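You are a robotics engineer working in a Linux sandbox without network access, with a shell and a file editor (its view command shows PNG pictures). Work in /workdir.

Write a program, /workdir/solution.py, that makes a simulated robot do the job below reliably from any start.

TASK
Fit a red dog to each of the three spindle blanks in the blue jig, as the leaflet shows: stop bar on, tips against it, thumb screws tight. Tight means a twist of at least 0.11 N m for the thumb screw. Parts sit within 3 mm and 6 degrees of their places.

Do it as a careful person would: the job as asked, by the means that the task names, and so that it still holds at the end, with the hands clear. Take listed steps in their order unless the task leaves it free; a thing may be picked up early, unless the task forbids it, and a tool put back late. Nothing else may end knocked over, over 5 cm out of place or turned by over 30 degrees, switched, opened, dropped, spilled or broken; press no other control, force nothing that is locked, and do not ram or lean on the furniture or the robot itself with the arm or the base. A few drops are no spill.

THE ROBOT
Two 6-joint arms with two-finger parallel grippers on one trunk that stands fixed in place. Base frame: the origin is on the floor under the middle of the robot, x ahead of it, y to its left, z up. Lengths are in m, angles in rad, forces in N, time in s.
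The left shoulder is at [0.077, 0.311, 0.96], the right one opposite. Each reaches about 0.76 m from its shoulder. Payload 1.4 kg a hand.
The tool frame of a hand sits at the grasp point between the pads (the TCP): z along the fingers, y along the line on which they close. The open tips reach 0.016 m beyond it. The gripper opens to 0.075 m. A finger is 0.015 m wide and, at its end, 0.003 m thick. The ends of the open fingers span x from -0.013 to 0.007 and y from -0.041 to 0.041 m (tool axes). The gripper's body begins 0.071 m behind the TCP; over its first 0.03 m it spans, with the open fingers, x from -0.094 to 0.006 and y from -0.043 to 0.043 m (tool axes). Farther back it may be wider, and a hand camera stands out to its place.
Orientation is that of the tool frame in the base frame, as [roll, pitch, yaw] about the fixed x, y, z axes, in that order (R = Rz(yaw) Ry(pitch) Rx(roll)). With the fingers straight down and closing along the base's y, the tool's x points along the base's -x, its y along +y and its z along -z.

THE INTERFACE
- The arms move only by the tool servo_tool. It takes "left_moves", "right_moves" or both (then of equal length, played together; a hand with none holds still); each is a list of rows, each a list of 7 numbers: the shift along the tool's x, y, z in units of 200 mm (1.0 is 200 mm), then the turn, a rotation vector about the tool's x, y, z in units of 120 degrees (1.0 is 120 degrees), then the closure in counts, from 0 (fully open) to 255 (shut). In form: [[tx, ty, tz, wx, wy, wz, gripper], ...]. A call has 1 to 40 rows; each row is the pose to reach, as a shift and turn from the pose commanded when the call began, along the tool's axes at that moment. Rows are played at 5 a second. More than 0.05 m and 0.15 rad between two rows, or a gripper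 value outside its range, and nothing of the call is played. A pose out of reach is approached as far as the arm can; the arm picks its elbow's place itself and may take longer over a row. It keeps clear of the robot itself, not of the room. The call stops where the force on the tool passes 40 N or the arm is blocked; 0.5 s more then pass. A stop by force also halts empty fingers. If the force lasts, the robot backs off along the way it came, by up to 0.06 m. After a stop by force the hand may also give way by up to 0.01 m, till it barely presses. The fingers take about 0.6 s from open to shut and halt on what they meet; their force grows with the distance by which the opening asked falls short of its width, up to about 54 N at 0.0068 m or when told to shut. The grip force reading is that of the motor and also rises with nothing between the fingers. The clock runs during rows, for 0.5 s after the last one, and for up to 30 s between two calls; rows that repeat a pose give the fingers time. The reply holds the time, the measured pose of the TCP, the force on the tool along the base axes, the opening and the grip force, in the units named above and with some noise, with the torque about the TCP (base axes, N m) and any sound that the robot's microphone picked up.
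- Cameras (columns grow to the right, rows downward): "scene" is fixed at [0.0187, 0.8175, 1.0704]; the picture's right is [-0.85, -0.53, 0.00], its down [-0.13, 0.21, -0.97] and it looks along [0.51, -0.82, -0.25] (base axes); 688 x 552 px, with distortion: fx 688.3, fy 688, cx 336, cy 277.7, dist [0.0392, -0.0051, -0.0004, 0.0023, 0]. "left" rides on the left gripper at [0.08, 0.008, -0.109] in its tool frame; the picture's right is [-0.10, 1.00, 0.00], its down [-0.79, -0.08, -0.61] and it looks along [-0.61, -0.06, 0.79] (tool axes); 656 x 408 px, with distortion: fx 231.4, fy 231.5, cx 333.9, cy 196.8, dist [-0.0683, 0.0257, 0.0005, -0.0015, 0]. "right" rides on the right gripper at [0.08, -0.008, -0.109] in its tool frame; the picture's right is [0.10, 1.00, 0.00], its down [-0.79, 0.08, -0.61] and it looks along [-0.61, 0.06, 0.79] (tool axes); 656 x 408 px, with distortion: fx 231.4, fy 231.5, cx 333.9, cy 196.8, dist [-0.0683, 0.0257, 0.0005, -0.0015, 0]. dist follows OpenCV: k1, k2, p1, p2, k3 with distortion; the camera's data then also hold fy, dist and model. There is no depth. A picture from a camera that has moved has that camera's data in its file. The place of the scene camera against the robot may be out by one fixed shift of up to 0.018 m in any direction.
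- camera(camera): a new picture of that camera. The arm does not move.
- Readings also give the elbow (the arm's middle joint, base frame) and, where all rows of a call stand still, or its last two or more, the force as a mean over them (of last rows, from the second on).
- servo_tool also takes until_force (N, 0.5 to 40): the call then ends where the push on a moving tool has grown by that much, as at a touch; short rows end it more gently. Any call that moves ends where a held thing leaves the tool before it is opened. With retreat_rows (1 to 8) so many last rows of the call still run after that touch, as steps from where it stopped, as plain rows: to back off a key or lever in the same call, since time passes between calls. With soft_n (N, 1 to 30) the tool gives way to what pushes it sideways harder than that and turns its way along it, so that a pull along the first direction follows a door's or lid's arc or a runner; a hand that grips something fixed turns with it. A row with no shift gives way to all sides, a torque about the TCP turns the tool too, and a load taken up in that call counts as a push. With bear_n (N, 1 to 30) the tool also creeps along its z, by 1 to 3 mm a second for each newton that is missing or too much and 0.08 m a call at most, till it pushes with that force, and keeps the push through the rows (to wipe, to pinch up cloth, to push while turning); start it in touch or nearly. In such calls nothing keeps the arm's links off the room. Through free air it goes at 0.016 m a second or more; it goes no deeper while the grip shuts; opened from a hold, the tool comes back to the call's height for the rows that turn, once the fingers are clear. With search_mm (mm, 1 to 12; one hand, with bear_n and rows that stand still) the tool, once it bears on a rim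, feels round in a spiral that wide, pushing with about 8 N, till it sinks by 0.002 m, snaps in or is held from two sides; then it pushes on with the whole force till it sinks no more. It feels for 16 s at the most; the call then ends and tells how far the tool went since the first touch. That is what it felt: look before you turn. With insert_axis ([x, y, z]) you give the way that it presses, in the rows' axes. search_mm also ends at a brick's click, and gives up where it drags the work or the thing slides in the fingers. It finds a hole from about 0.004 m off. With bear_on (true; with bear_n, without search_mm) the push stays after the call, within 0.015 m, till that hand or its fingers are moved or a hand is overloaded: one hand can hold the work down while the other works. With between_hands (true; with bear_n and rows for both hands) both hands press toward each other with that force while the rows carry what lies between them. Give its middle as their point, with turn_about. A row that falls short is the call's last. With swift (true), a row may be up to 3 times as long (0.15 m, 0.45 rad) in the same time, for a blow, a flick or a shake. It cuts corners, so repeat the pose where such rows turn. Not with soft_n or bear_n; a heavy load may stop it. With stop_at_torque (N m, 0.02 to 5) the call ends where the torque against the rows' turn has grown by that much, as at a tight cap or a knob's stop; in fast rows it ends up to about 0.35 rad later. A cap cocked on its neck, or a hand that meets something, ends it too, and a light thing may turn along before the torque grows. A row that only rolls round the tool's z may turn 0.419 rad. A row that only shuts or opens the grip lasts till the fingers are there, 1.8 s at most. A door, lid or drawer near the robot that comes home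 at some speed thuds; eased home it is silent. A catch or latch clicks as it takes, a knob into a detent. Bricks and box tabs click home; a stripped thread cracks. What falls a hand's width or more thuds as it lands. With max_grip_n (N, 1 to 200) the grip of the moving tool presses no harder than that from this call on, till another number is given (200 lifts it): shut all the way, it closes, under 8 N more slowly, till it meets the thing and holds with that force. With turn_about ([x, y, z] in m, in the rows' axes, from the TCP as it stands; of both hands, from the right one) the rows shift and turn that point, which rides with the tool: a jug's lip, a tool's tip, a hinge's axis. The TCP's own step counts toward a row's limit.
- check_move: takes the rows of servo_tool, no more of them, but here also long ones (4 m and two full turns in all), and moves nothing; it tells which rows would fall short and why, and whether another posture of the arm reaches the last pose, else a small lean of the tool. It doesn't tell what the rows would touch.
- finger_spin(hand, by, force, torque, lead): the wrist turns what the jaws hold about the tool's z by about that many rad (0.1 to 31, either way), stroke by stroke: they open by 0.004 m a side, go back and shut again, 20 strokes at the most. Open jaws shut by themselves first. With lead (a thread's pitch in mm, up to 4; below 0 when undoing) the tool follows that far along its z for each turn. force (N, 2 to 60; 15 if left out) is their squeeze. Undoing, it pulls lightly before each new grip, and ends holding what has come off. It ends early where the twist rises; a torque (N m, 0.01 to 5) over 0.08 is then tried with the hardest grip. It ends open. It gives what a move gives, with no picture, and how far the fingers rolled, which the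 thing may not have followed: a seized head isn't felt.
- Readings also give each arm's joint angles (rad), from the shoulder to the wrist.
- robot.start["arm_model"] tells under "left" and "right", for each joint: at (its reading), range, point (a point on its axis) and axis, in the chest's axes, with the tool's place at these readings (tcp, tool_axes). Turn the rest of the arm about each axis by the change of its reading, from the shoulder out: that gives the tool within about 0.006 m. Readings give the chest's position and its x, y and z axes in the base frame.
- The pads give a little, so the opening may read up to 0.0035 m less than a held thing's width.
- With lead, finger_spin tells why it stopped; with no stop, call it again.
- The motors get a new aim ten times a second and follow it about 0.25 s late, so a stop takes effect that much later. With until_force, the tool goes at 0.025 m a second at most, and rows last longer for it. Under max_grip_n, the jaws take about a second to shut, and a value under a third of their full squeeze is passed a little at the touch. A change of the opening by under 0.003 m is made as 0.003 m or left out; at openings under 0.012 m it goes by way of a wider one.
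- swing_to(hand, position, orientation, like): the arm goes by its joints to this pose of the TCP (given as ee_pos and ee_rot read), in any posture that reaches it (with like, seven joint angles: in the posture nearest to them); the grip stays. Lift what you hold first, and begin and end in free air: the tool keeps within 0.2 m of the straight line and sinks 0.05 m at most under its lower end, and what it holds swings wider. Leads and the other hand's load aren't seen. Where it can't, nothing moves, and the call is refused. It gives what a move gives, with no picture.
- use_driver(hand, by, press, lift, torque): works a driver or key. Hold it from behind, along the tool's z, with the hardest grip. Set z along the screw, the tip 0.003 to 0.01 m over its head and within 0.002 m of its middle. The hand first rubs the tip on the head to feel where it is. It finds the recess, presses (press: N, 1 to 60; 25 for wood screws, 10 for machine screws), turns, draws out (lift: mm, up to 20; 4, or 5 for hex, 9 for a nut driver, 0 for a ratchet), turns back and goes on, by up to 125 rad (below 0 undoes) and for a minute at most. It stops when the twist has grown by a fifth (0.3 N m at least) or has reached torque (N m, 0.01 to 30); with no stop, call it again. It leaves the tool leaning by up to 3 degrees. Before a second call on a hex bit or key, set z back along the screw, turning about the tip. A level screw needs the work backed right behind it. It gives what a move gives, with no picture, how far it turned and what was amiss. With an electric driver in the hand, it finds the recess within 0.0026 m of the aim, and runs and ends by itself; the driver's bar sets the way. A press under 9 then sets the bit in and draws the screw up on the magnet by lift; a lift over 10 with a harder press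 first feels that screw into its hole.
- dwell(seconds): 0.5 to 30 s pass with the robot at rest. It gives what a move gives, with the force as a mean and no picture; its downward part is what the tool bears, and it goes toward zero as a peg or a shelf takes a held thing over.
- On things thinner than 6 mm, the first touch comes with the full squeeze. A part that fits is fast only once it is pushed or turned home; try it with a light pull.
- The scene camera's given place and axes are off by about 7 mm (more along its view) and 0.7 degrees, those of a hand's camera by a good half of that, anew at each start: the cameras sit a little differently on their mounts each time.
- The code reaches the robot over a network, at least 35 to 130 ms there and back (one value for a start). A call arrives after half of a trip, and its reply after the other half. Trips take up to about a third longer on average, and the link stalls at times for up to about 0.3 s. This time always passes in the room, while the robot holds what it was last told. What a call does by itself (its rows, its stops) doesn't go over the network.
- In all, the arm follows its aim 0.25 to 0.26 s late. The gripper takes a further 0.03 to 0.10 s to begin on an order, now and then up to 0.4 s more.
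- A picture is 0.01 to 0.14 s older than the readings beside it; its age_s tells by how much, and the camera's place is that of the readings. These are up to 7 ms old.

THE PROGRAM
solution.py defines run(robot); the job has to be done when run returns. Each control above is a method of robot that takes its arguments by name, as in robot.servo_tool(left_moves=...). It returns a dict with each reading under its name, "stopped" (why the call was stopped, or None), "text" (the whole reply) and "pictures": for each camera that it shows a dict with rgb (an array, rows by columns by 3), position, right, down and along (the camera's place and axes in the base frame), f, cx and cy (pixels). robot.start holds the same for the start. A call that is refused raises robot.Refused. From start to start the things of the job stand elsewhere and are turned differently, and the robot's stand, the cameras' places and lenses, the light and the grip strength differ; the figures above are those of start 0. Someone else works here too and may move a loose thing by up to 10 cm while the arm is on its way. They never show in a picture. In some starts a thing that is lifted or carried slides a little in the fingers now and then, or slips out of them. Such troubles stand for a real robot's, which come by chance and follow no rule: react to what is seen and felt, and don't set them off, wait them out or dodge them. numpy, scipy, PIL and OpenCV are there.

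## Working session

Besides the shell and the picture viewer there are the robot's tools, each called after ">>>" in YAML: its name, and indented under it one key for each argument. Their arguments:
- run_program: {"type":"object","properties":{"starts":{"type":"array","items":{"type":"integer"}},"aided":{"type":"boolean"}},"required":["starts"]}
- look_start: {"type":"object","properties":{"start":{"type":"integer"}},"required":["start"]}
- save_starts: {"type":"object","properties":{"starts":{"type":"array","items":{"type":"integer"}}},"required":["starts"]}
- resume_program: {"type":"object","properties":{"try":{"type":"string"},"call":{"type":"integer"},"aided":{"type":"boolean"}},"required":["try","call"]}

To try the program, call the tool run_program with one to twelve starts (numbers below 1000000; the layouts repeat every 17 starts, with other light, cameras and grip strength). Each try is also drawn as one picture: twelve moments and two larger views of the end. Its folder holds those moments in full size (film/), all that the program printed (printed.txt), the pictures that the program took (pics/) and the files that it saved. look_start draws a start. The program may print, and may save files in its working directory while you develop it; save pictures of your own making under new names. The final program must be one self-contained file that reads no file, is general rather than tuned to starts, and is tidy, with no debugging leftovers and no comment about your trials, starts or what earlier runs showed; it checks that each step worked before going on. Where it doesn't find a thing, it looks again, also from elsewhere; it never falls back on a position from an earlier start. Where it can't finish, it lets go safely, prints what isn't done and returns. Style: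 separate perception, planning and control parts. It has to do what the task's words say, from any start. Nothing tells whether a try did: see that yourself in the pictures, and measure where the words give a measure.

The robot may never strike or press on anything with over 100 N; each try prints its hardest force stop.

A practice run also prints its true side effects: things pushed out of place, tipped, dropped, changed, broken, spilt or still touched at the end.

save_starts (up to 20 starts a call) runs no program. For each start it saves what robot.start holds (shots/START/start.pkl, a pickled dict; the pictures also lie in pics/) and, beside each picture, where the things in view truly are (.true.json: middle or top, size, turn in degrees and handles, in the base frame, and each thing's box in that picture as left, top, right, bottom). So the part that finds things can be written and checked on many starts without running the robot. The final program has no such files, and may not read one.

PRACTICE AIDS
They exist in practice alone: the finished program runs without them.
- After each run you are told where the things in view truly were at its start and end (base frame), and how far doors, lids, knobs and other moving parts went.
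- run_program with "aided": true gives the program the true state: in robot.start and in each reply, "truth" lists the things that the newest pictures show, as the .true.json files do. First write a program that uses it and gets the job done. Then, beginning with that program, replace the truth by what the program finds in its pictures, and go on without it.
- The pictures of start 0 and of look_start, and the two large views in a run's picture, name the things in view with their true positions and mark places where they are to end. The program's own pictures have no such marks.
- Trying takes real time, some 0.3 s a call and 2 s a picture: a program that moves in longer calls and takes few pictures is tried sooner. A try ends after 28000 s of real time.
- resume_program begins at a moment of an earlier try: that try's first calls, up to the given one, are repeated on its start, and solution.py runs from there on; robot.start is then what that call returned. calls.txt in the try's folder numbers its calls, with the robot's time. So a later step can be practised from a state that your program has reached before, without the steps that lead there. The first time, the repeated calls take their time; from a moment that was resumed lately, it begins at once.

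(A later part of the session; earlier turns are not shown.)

View /tmp/m.png

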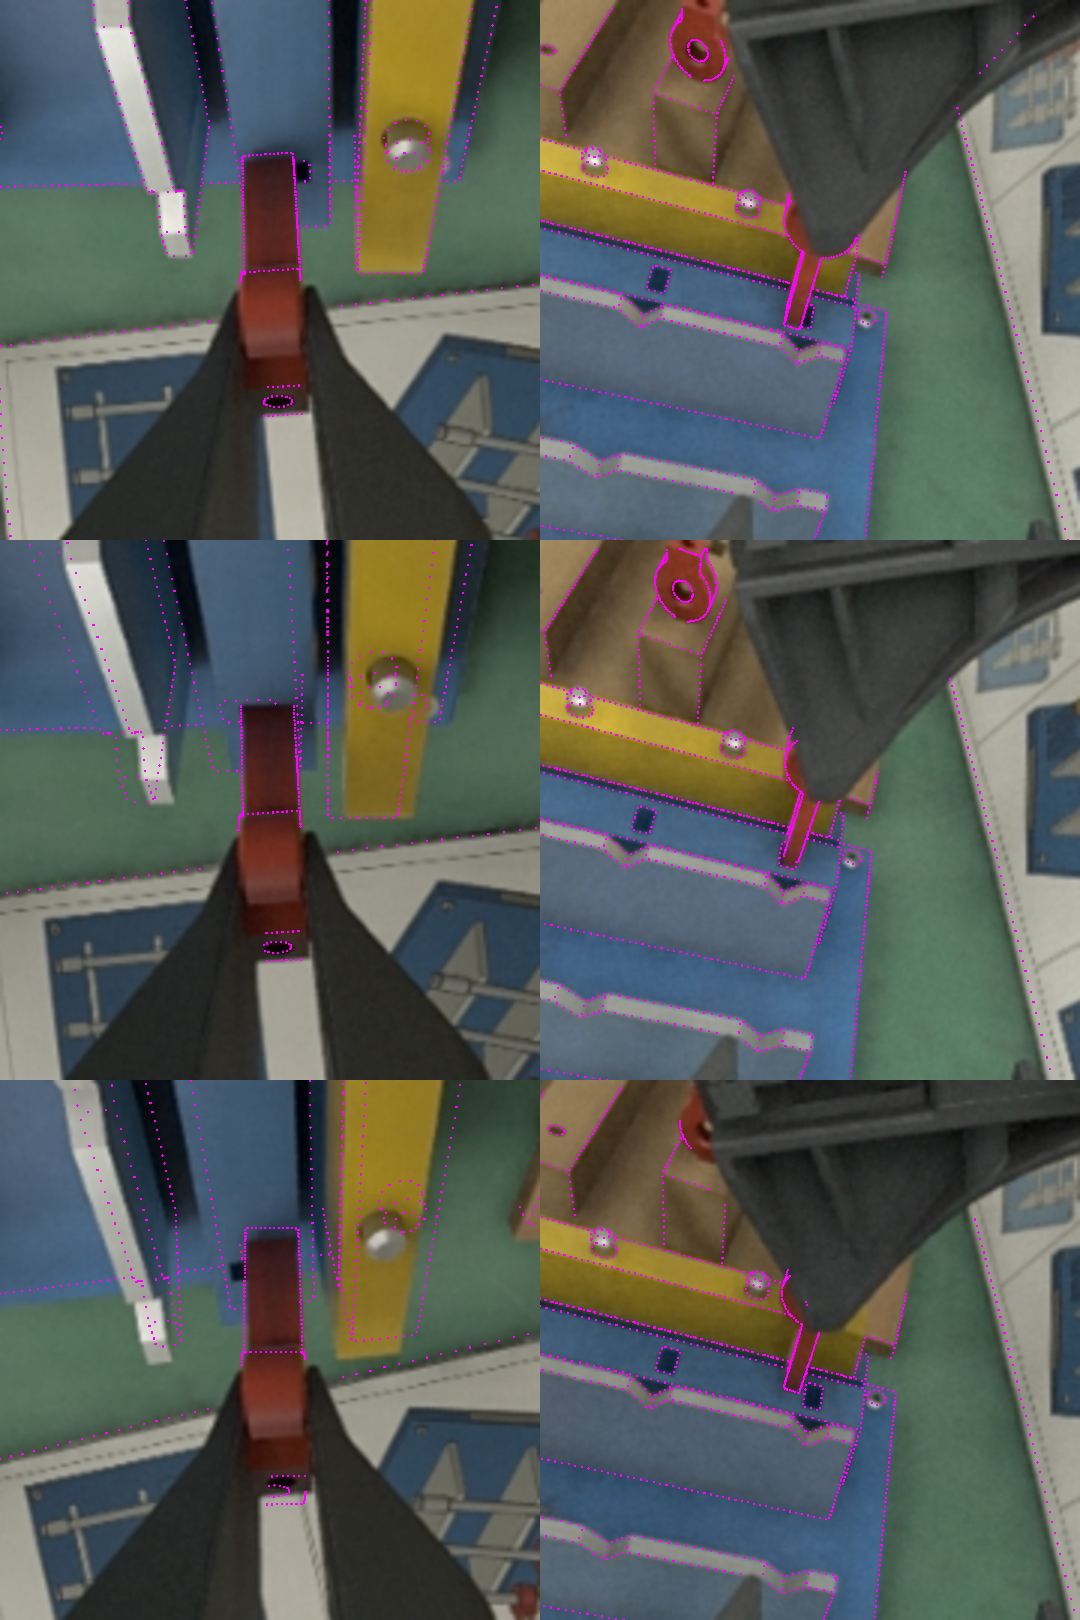

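```bash
cd /workdir; ls; wc -l src/*.py dev/*.py; cat build.py; cat src/00*.py src/10_geometry.py src/20_models.py
```

```text
build.py
data
dev
dump_truth.py
par.sh
pics
runs
shots
solution.py
src
start0
    29 src/00_head.py
   144 src/10_geometry.py
   390 src/20_models.py
   266 src/30_vision.py
   111 src/35_calibration.py
   294 src/40_scene.py
   113 src/50_paths.py
   320 src/55_grips.py
   153 src/60_control.py
   113 src/70_cell.py
   122 src/75_handling.py
    21 dev/cam.py
     4 dev/dv.py
    50 dev/explore.py
    19 dev/fitblank.py
    21 dev/fitdog.py
    30 dev/fitfing.py
    14 dev/fitjig.py
    94 dev/hooks.py
    43 dev/kin.py
    32 dev/kinerr.py
    17 dev/kp.py
  2075 dev/lib.py
     6 dev/load.py
   110 dev/models0.py
    13 dev/mont.py
    51 dev/off.py
    19 dev/t1.py
     8 dev/t2.py
    23 dev/t3.py
    14 dev/t4.py
    18 dev/t5.py
    17 dev/t6.py
    35 dev/t7.py
     6 dev/t8.py
   160 dev/vis0.py
    16 dev/x_bar.py
    33 dev/x_ctl.py
    21 dev/x_ctl2.py
    23 dev/x_dog.py
    23 dev/x_id.py
    21 dev/x_ins.py
    21 dev/x_kick.py
    13 dev/x_survey.py
    20 dev/zoom.py
  5146 total
"""dev: concatenates src/*.py; `build.py NAME` appends dev/NAME.py and the dev hooks"""
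import glob, sys, os
os.chdir('/workdir')
def source():
    return '\n\n\n'.join(open(f).read().strip('\n') for f in sorted(glob.glob('src/[0-9]*.py')))+'\n'
if __name__=='__main__':
    text=source(); open('dev/lib.py','w').write(text)
    if len(sys.argv)>1:
        if sys.argv[1]!='final':
            text+='\n\n'+open('dev/hooks.py').read()+'\n\n'+open('dev/%s.py'%sys.argv[1]).read()
        open('solution.py','w').write(text)
    print(len(text.splitlines()),'lines')
"""Fits three carrier dogs to three spindle blanks in the setting jig.

Order of work: stop bar, dogs, blanks, thumb screws. The hand cameras locate every
thing by fitting its outline, and the jig serves as the target that calibrates them.
Lengths are in metres and angles in radians, except in the drawings of the things (mm).
A pose is a 4 x 4 matrix in the base frame; a twist is a rotation vector and a shift.
"""
import copy
import functools
import itertools
from dataclasses import dataclass

import cv2
import numpy as np
from scipy.optimize import least_squares
from scipy.spatial import ConvexHull, cKDTree
from scipy.spatial.transform import Rotation

MM = 0.001
DEG = np.pi / 180
X, Y, Z = np.eye(3)
SIDES = ('left', 'right')
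TABLE_TOP = 0.74
inv = np.linalg.inv
norm = np.linalg.norm


class Setback(Exception):
    """A step did not work out."""
# ======================================================================================
# Geometry and kinematics
# ======================================================================================

def unit(v):
    v = np.asarray(v, float)
    return v / (norm(v, axis=-1, keepdims=True) + 1e-12)


def across(axis):
    """Two unit vectors square to an axis and to each other."""
    first = unit(np.cross(axis, np.eye(3)[np.argmin(np.abs(axis))]))
    return first, np.cross(unit(axis), first)


def shift(vector):
    """The pose of a shift, or the poses of many."""
    vector = np.asarray(vector, float)
    pose = np.tile(np.eye(4), vector.shape[:-1] + (1, 1))
    pose[..., :3, 3] = vector
    return pose


def turn(axis, angle=1.0):
    """The pose of a turn about an axis through the origin, or the poses of many."""
    vector = np.asarray(angle, float)[..., None] * np.asarray(axis, float)
    pose = np.tile(np.eye(4), vector.shape[:-1] + (1, 1))
    matrices = Rotation.from_rotvec(vector.reshape(-1, 3)).as_matrix()
    pose[..., :3, :3] = matrices.reshape(vector.shape[:-1] + (3, 3))
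    return pose


def carry(pose, points):
    return np.asarray(points, float) @ pose[:3, :3].T + pose[:3, 3]


def nudge(pose, twist):
    """Turns a pose about its own origin and shifts it, both along the base axes."""
    moved = turn(twist[:3]) @ pose
    moved[:3, 3] = pose[:3, 3] + twist[3:]
    return moved


def swivel(pose, point, spin):
    """Turns a pose about a point of the base frame."""
    return shift(point) @ turn(spin) @ shift(-point) @ pose


def twist_between(start, end):
    """The twist that nudges one pose, or many, to others."""
    change = end[..., :3, :3] @ np.swapaxes(start[..., :3, :3], -1, -2)
    spin = Rotation.from_matrix(change.reshape(-1, 3, 3)).as_rotvec().reshape(change.shape[:-1])
    return np.concatenate([spin, end[..., :3, 3] - start[..., :3, 3]], -1)


def angle_between(a, b):
    return np.arccos(np.clip(np.sum(unit(a) * unit(b), axis=-1), -1, 1))


def heading(vector):
    return np.arctan2(vector[..., 1], vector[..., 0])


def grid(*axes):
    return np.stack(np.meshgrid(*axes, indexing='ij'), -1).reshape(-1, len(axes))


FINGERS_DOWN = turn(Y, np.pi)
UPPER_ARM, FOREARM = 0.264, np.hypot(0.245, 0.06)
ELBOW_STRAIGHT = np.pi / 2 - np.arctan2(0.245, 0.06)
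WRIST_DROP = 0.074
WRIST_TO_TCP = np.array([-0.044, 0, -0.1663])
JOINT_LOW = np.array([-2.583, -1.535, ELBOW_STRAIGHT, -1.535, 0.035, -2.059])
JOINT_HIGH = np.array([3.019, 2.059, 3.054, 1.535, 3.106, 2.059])
LINK_MASSES = ((1.2, (0, 0, 0.13)), (0.9, (0.12, 0, 0.05)), (0.45, (0, 0, -0.05)),
               (0.4, (0, 0, -0.02)), (0.75, (-0.035, 0, -0.1)))


def mirror(side):
    return 1 if side == 'left' else -1


class Chain:
    """The kinematics of one arm on a trunk that may stand a little askew."""

    def __init__(self, side, trunk=np.eye(4)):
        self.sign = mirror(side)
        self.base = shift(0.96 * Z) @ trunk @ shift([0.06, 0.3 * self.sign, 0])

    def moved(self, pose):
        chain = copy.copy(self)
        chain.base = pose @ self.base
        return chain

    def links(self, joints):
        """Poses of shoulder, elbow, forearm end, wrist and tool."""
        q = np.moveaxis(np.asarray(joints, float), -1, 0)
        shoulder = self.base @ turn(Z, -self.sign * q[0]) @ shift(0.02 * X) @ turn(Y, q[1])
        elbow = shoulder @ shift(UPPER_ARM * Z) @ turn(Y, q[2] - np.pi / 2)
        forearm = elbow @ shift([0.245, 0, 0.06]) @ turn(Y, q[3] - np.pi / 2)
        wrist = forearm @ shift(-WRIST_DROP * Z) @ turn(X, self.sign * (q[4] - np.pi / 2))
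        tool = wrist @ turn(Z, self.sign * q[5]) @ shift(WRIST_TO_TCP) @ FINGERS_DOWN
        return shoulder, elbow, forearm, wrist, tool

    def tool(self, joints):
        return self.links(joints)[-1]

    def joints(self, pose):
        """Joint angles that give a tool pose (or many); not a number where it is out of reach."""
        hand = inv(self.base) @ pose @ FINGERS_DOWN
        wrist = hand[..., :3, 3] - hand[..., :3, :3] @ WRIST_TO_TCP
        bearing = heading(wrist)
        local = turn(Z, -bearing) @ hand
        swing = np.arcsin(np.clip(-local[..., 1, 2], -1, 1))
        pitch = np.arctan2(local[..., 0, 2], local[..., 2, 2])
        roll = np.arctan2(local[..., 1, 0], local[..., 1, 1])
        out = np.hypot(wrist[..., 0], wrist[..., 1]) - 0.02 + WRIST_DROP * np.sin(pitch)
        up = wrist[..., 2] + WRIST_DROP * np.cos(pitch)
        cosine = (out ** 2 + up ** 2 - UPPER_ARM ** 2 - FOREARM ** 2) / (2 * UPPER_ARM * FOREARM)
        bend = np.arccos(np.where(np.abs(cosine) <= 1, cosine, np.nan))
        lean = np.arctan2(out, up) - np.arctan2(FOREARM * np.sin(bend),
                                                UPPER_ARM + FOREARM * np.cos(bend))
        elbow = bend + ELBOW_STRAIGHT
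        return np.stack([-self.sign * bearing, lean, elbow, pitch - lean - elbow + np.pi,
                         self.sign * swing + np.pi / 2, self.sign * roll], -1)

    def jacobian(self, joints):
        """The tool's twist per radian of each joint, a row to a joint."""
        tools = self.tool(np.asarray(joints)[..., None, :] + 1e-5 * np.eye(7, 6))
        return twist_between(tools[..., 6:, :, :], tools[..., :6, :, :]) / 1e-5

    def weight_torques(self, joints):
        """Roughly the torques that the arm's own weight puts on its joints."""
        links = self.links(np.asarray(joints)[..., None, :] + 1e-4 * np.eye(7, 6))
        energy = sum(9.8 * mass * (link @ (*middle, 1))[..., 2]
                     for link, (mass, middle) in zip(links, LINK_MASSES))
        return (energy[..., 6:] - energy[..., :6]) / 1e-4


def joint_room(joints):
    """How far the joints are from their limits and the elbow is from straight."""
    room = np.minimum(joints - JOINT_LOW, JOINT_HIGH - joints)
    room[..., 2] -= 0.2
    return np.nan_to_num(room.min(-1), nan=-1.0)
# ======================================================================================
# Models of the things
# ======================================================================================

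class Shape:
    """A drawing made in mm and kept in m: edges for the cameras, convex solids for clearance.

    An edge point with a radius stands for the flank of a cylinder around that point.
    """

    def __init__(self, step):
        self.step = step
        self.strokes, self.solids, self.corners, self.colours = [], [], [], []

    def stroke(self, points, directions, radius=0.0):
        number = np.full(len(points), len(self.strokes))
        self.strokes.append((points * MM, np.broadcast_to(directions, points.shape),
                             np.full(len(points), radius * MM), number))

    def line(self, start, end, radius=0.0):
        start, end = np.array(start, float), np.array(end, float)
        count = max(1, round(norm(end - start) / self.step))
        share = (np.arange(count)[:, None] + 0.5) / count
        self.stroke(start + share * (end - start), unit(end - start), radius)

    def chain(self, points, closed=True):
        for k in range(len(points) - (not closed)):
            self.line(points[k], points[(k + 1) % len(points)])

    def arc(self, centre, plane, radius, first=0.0, last=2 * np.pi):
        count = max(8, round((last - first) * radius / self.step))
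        angle = first + (np.arange(count)[:, None] + 0.5) * (last - first) / count
        u, v = plane
        self.stroke(centre + radius * (np.cos(angle) * u + np.sin(angle) * v),
                    np.cos(angle) * v - np.sin(angle) * u)

    def solid(self, points, colour=None):
        hull = ConvexHull(np.array(points, float))
        self.solids.append(np.unique(hull.equations.round(5), axis=0) * [1, 1, 1, MM])
        self.corners.append(hull.points[hull.vertices] * MM)
        self.colours.append(colour)

    def prism(self, outline, offset, foot=True):
        near = np.array(outline, float)
        if foot:
            self.chain(near)
        self.chain(near + offset)
        for corner in near:
            self.line(corner, corner + offset)

    def box(self, x, y, z, foot=False, colour=None):
        outline = [(x[i], y[j], z[0]) for i, j in ((0, 0), (1, 0), (1, 1), (0, 1))]
        self.prism(outline, (z[1] - z[0]) * Z, foot)
        self.solid(grid(x, y, z), colour)

    def cylinder(self, start, end, radius, colour=None):
        u, v = across(np.subtract(end, start))
        angle = np.arange(16)[:, None] * np.pi / 8
        rim = radius * (np.cos(angle) * u + np.sin(angle) * v)
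        self.solid(np.r_[start + rim, end + rim], colour)

    def rod(self, start, end, radius, rims=(True, True), colour=None):
        for flank in (radius, -radius):
            self.line(start, end, flank)
        for drawn, centre in zip(rims, (start, end)):
            if drawn:
                self.arc(centre, across(np.subtract(end, start)), radius)
        self.cylinder(start, end, radius, colour)

    def notched_plate(self, place, thickness, half_length, foot, top, pitch, half_width, depth):
        """An upright plate with three V notches; place maps (along, through, up) to a point."""
        crest = [(-half_length, top)]
        for middle in (-pitch, 0, pitch):
            crest += [(middle - half_width, top), (middle, top - depth), (middle + half_width, top)]
        crest += [(half_length, top)]
        outline = [(-half_length, foot)] + crest + [(half_length, foot)]
        self.prism([place(a, 0, up) for a, up in outline],
                   np.subtract(place(0, thickness, 0), place(0, 0, 0)))
        for k in range(0, 12, 3):
            tooth = crest[max(k - 1, 0):k + 3]
            tooth += [(tooth[0][0], 0), (tooth[-1][0], 0)]
            self.solid([place(a, t, up) for a, up in tooth for t in (0, thickness)])

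    def finish(self):
        if self.strokes:
            self.points, self.directions, self.radii, self.numbers = (
                np.concatenate(column) for column in zip(*self.strokes))
        self.spheres = [(c.mean(0), norm(c - c.mean(0), axis=1).max()) for c in self.corners]
        every = np.concatenate(self.corners)
        self.low, self.high = every.min(0), every.max(0)
        self.middle, self.size = (self.low + self.high) / 2, norm(self.high - self.low) / 2
        return self

    def skin(self, spacing):
        """Points spread over the faces of the solids, and the solid that each lies on."""
        points, owners = [], []
        for number, corners in enumerate(self.corners):
            spread = []
            for a, b, c in corners[ConvexHull(corners).simplices]:
                count = int(max(norm(b - a), norm(c - a), norm(c - b)) / spacing * 2) + 1
                shares = grid(*[np.linspace(0, 1, count + 1)] * 2)
                spread.append(a + shares[shares.sum(1) < 1.001] @ [b - a, c - a])
            spread = np.concatenate(spread)
            kept = np.unique((spread / spacing).round(), axis=0, return_index=True)[1]
            points.append(np.r_[corners, spread[kept]])
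            owners.append(np.full(len(points[-1]), number))
        return np.concatenate(points), np.concatenate(owners)

    def edge_points(self, eye, chosen=slice(None)):
        """Where the edges lie for an eye at a point of the shape's frame."""
        points, directions = self.points[chosen], self.directions[chosen]
        radii = self.radii[chosen, None]
        sight = eye - points
        sight -= directions * np.sum(sight * directions, axis=1, keepdims=True)
        sine = np.clip(np.abs(radii) / (norm(sight, axis=1, keepdims=True) + 1e-9), 0, 1)
        sight = unit(sight)
        return (points + radii * np.sqrt(1 - sine ** 2) * np.cross(directions, sight)
                + np.abs(radii) * sine * sight)

    def hides(self, eye, points, swell):
        """Which points the solids hide from an eye, all in the shape's frame."""
        hidden = np.zeros(len(points), bool)
        rays = points - eye
        lengths = norm(rays, axis=1) + 1e-9
        for planes, (centre, radius) in zip(self.solids, self.spheres):
            along = np.clip(rays @ (centre - eye) / lengths ** 2, 0, 1)
            near = np.nonzero(norm(eye + along[:, None] * rays - centre, axis=1)
                              < radius + abs(swell))[0]
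            if len(near):
                slope = rays[near] @ planes[:, :3].T
                slope[slope == 0] = 1e-12
                crossing = (swell - planes[:, :3] @ eye - planes[:, 3]) / slope
                enters = np.where(slope < 0, crossing, 0).max(1)
                leaves = np.where(slope > 0, crossing, 1).min(1)
                hidden[near] |= np.maximum(enters, 0) < np.minimum(leaves, 1)
        return hidden

    def distances(self, points, limit):
        """Distance of each point from the solids, up to a limit; below zero inside."""
        result = np.full(len(points), limit)
        near = np.nonzero(((points > self.low - limit) & (points < self.high + limit)).all(1))[0]
        if len(near):
            for planes in self.solids:
                outside = (points[near] @ planes[:, :3].T + planes[:, 3]).max(1)
                result[near] = np.minimum(result[near], outside)
        return result


SLOT_X = (55.0, 0.0, -55.0)
SLOT_TOP, PIN_BLOCK_TOP, PIN_TOP, BORE_HEIGHT = 47.0, 44.0, 72.5, 58.3
PIN_X, PIN_Y = 27.5, 26.0
BOARD_TOP, DOG_RAIL_TOP, SCREW_RAIL_TOP = 10.0, 46.0, 32.0
RAIL_X = (60.0, 0.0, -60.0)
RACK_Y, RACK_HEIGHT = (-50.0, 0.0, 50.0), 30.0
DOG_TOP, DOG_TAIL = 16.4, 45.0
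HEAD_RADIUS, HEAD_HEIGHT, COLLAR_END, SCREW_LENGTH = 10.9, 11.0, 15.4, 34.6
BLANK_LENGTH, BLANK_COLLAR = 140.0, 115.0
LEVEL = (X, Y)


def draw_jig():
    """Origin on the table under the middle slot; x along the slots, y toward the pins."""
    shape = Shape(2.5)
    shape.box((-94.4, 94.4), (-127.5, 51.3), (0, 11.6), colour='blue')
    shape.box((-74.9, 74.9), (-11.05, 11.05), (11.6, SLOT_TOP), colour='blue')
    shape.box((-74.9, 74.9), (18.1, 33.7), (11.6, PIN_BLOCK_TOP), colour='blue')
    for x in SLOT_X:
        shape.chain([(x + 3.33 * i, 6.28 * j, SLOT_TOP)
                     for i, j in ((-1, -1), (1, -1), (1, 1), (-1, 1))])
    for x in (-PIN_X, PIN_X):
        shape.rod((x, PIN_Y, PIN_BLOCK_TOP), (x, PIN_Y, PIN_TOP - 1.6), 4, (False, True))
        shape.arc((x, PIN_Y, PIN_TOP), LEVEL, 2.5)
    for face in (-30.1, -92.15):
        shape.notched_plate(lambda a, t, up: (a, face + t, up), 6.25, 71.1, 11.6, 59.7,
                            SLOT_X[0], 6.94, 7.1)
    for x, y in grid((-85.15, 85.15), (-118.25, 42.05)):
        shape.arc((x, y, 14), LEVEL, 4.36)
    return shape.finish()


def draw_dog_board(stocked):
    """Origin on the table under the middle dog; x along the rails."""
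    shape = Shape(3)
    for x in RAIL_X if stocked else ():
        shape.rod((x - 5.9, 0, DOG_RAIL_TOP + 12), (x + 5.9, 0, DOG_RAIL_TOP + 12), 12.1, colour='red')
    shape.box((-100, 100), (-105, 105), (0, BOARD_TOP), colour='wood')
    shape.box((-85, 85), (-14, 14), (BOARD_TOP, DOG_RAIL_TOP), colour='wood')
    shape.box((-85, 85), (-84, -56), (BOARD_TOP, SCREW_RAIL_TOP), colour='wood')
    for x in RAIL_X:
        shape.arc((x, -70, SCREW_RAIL_TOP), LEVEL, 3.4)
    return shape.finish()


def draw_blank_board(stocked):
    """Origin on the table under the middle blank; x along the blanks, toward their collars."""
    shape = Shape(3)
    for y in RACK_Y if stocked else ():
        tip = np.array([-BLANK_LENGTH / 2, y, RACK_HEIGHT])
        shape.rod(tip, tip + BLANK_COLLAR * X, 4, (True, False), 'steel')
        shape.rod(tip + BLANK_COLLAR * X, tip + BLANK_LENGTH * X, 5.8, colour='steel')
    shape.box((-100, 100), (-105, 105), (0, BOARD_TOP), colour='wood')
    for face in (-54, 30):
        shape.notched_plate(lambda a, t, up: (face + t, a, up), 8, 66, BOARD_TOP, 31.4,
                            RACK_Y[2], 6.9, 7.0)
    return shape.finish()


def draw_leaflet():
    """Origin on the table under the middle of the sheet's lower edge; x away from the reader."""
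    shape = Shape(6)
    sheet = [(0, -210, 2), (0, 210, 2), (138, 210, 265), (138, -210, 265)]
    shape.chain(sheet)
    shape.solid(sheet + [(4, -210, 0), (4, 210, 0), (190, -210, 0), (190, 210, 0)], 'white')
    return shape.finish()


def draw_bar():
    """Origin in the middle; y along the bar, z along its holes."""
    shape = Shape(2)
    shape.box((-8, 8), (-70, 70), (-11, 11), foot=True, colour='yellow')
    for y, z in grid((-PIN_X, PIN_X), (-11, 11)):
        shape.arc((0, y, z), LEVEL, 4.27)
    return shape.finish()


def draw_dog():
    """Origin in the bore; x along the bore, z toward the threaded hole."""
    shape = Shape(1)
    half, radius, boss, tail = 5.9, 12.1, 7.05, 3.0
    upper, lower = np.arccos(boss / radius), np.arccos(tail / radius)
    for x in (-half, half):
        shape.arc((x, 0, 0), (Y, Z), radius, -lower, upper)
        shape.arc((x, 0, 0), (Y, Z), radius, np.pi - upper, np.pi + lower)
        shape.arc((x, 0, 0), (Y, Z), 4.3)
        for sign in (-1, 1):
            shape.line((x, sign * boss, radius * np.sin(upper)), (x, sign * boss, DOG_TOP))
            shape.line((x, sign * tail, -radius * np.sin(lower)), (x, sign * tail, -DOG_TAIL))
    shape.rod((-half, 0, 0), (half, 0, 0), radius, (False, False), 'red')
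    for width, z in ((boss, DOG_TOP), (tail, -DOG_TAIL)):
        shape.chain([(i * half, j * width, z) for i, j in ((-1, -1), (1, -1), (1, 1), (-1, 1))])
        shape.solid(grid((-half, half), (-width, width), (0, z)), 'red')
    shape.arc((0, 0, DOG_TOP), LEVEL, 2.8)
    return shape.finish()


def draw_blank():
    """Origin in the middle; z from the tip toward the collar."""
    shape = Shape(1.5)
    half = BLANK_LENGTH / 2
    shape.rod(-half * Z, (BLANK_COLLAR - half) * Z, 4, (True, False), 'steel')
    shape.rod((BLANK_COLLAR - half) * Z, half * Z, 5.8, colour='steel')
    return shape.finish()


def draw_screw():
    """Origin in the middle of the head; z from the tip toward the head."""
    shape = Shape(1)
    top = HEAD_HEIGHT / 2
    shape.rod(top * Z, -top * Z, HEAD_RADIUS, colour='yellow')
    shape.rod(-top * Z, (top - COLLAR_END) * Z, 5.2, (False, True), 'yellow')
    shape.rod((top - COLLAR_END) * Z, (top - SCREW_LENGTH) * Z, 2.5, (False, True), 'steel')
    return shape.finish()


def draw_furniture():
    """The table, the robot's own stand and the cabinet to its right, in the base frame."""
    shape = Shape(10)
    shape.solid(grid((150, 1200), (-900, 900), (600, TABLE_TOP / MM)))
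    shape.solid(grid((-200, 150), (-450, 450), (600, 930)))
    shape.solid(grid((430, 1200), (-1200, -560), (600, 1100)))
    return shape.finish()


def draw_unknown():
    """Where things may stand before the table has been surveyed, in the base frame."""
    shape = Shape(10)
    shape.solid(grid((150, 1200), (-900, 900), (600, 785)))
    shape.solid([(x, y, z) for x, z in ((680, 740), (800, 1010), (1200, 740), (1200, 1010))
                 for y in (-900, 900)])
    return shape.finish()


# Rows of z, back edge x, inner face y and outer face y, measured from the pad.
FINGER_PROFILE = np.array([(16, -3, 0, 3.2), (4, -16.7, 0.4, 5.2), (-8, -26.9, 0.9, 6.9),
                           (-30, -45.4, 2, 15.4), (-48, -62, 2.8, 22.6), (-66, -94, 3.7, 25)])


def draw_finger(sign):
    """One finger in the tool frame, with the gripper shut."""
    shape = Shape(1.2)
    z, back, inner, outer = FINGER_PROFILE.T
    front = 6.8 + (16 - z) * 0.01
    shape.chain(np.c_[front, sign * outer, z][:5], closed=False)
    shape.chain(np.c_[back, sign * (inner - 0.2), z][:4], closed=False)
    shape.chain(np.c_[front, sign * (inner - 0.2), z][1:], closed=False)
    shape.line((front[0], sign * 0.7, z[0]), (front[0], sign * 2.7, z[0]))
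    shape.line((front[0] - 1, 0, z[0]), (back[0], 0, z[0]))
    rings = [[(front[k], sign * inner[k], z[k]), (front[k], sign * outer[k], z[k]),
              (back[k], sign * inner[k], z[k]), (back[k], sign * max(3, 0.6 * outer[k]), z[k])]
             for k in range(len(z))]
    for upper, lower in zip(rings, rings[1:]):
        shape.solid(upper + lower)
    return shape.finish()


def draw_hand():
    """The gripper's body and the wrist, in the tool frame."""
    shape = Shape(5)
    shape.solid(grid((-94, 7), (-50, 50), (-101, -64)))
    shape.cylinder((-44, 0, -101), (-44, 0, -200), 38)
    return shape.finish()


def draw_camera():
    """The hand camera and its stalk, in the tool frame."""
    shape = Shape(5)
    shape.solid(carry(turn(Y, -37.6 * DEG), grid((-15, 15), (-23, 23), (-28, 2))) + (80, 0, -109))
    shape.cylinder((85, 0, -118), (-10, 0, -125), 9)
    return shape.finish()


def draw_link(*points):
    shape = Shape(10)
    for start, end in zip(points, points[1:]):
        shape.cylinder(start, end, 42)
    return shape.finish()


SHAPES = {'jig': draw_jig(), 'dog board': draw_dog_board(False),
          'full dog board': draw_dog_board(True), 'blank board': draw_blank_board(False),
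          'full blank board': draw_blank_board(True),
          'leaflet': draw_leaflet(), 'bar': draw_bar(), 'dog': draw_dog(), 'blank': draw_blank(),
          'screw': draw_screw(), 'furniture': draw_furniture(), 'hand': draw_hand(),
          'camera': draw_camera(), 'finger+': draw_finger(1), 'finger-': draw_finger(-1),
          'unknown': draw_unknown(), 'upper arm': draw_link((0, 0, 0), (0, 0, 290)),
          'forearm': draw_link((-30, 0, 0), (50, 0, 60), (280, 0, 60)),
          'wrist': draw_link((0, 0, 20), (0, 0, -100))}
SKINS = {kind: SHAPES[kind].skin(spacing * MM) for kind, spacing in (
    ('bar', 4), ('dog', 3), ('blank', 3), ('screw', 2.5), ('finger+', 4), ('finger-', 4),
    ('hand', 12), ('camera', 8), ('jig', 12), ('dog board', 12), ('blank board', 12),
    ('full dog board', 12), ('full blank board', 12),
    ('leaflet', 30), ('upper arm', 40), ('forearm', 30), ('wrist', 20))}


@dataclass(eq=False)
class Thing:
    kind: str
    pose: np.ndarray
    seated: bool = False

    @property
    def shape(self):
        return SHAPES[self.kind]

    @property
    def middle(self):
        return carry(self.pose, self.shape.middle)

    def at(self, pose):
        return Thing(self.kind, pose)


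def hand_things(pose, gap):
    """Fingers, body and camera of a hand at a tool pose."""
    return [Thing('finger+', pose @ shift(gap / 2 * Y)), Thing('finger-', pose @ shift(-gap / 2 * Y)),
            Thing('hand', pose), Thing('camera', pose)]


def arm_things(chain, joints, gap):
    *links, _, tool = chain.links(joints)
    return hand_things(tool, gap) + [Thing(kind, pose) for kind, pose
                                     in zip(('upper arm', 'forearm', 'wrist'), links)]


FURNITURE = Thing('furniture', np.eye(4))


def skin_of(things):
    return np.concatenate([carry(thing.pose, SKINS[thing.kind][0]) for thing in things])


def distances(points, things, limit):
    """The distance of each point from the nearest of some things, up to a limit."""
    low, high = points.min(0) - limit, points.max(0) + limit
    least = np.full(len(points), limit)
    for thing in things:
        middle = thing.middle
        if norm(middle - np.clip(middle, low, high)) < thing.shape.size:
            least = np.minimum(least, thing.shape.distances(carry(inv(thing.pose), points), limit))
    return least
```

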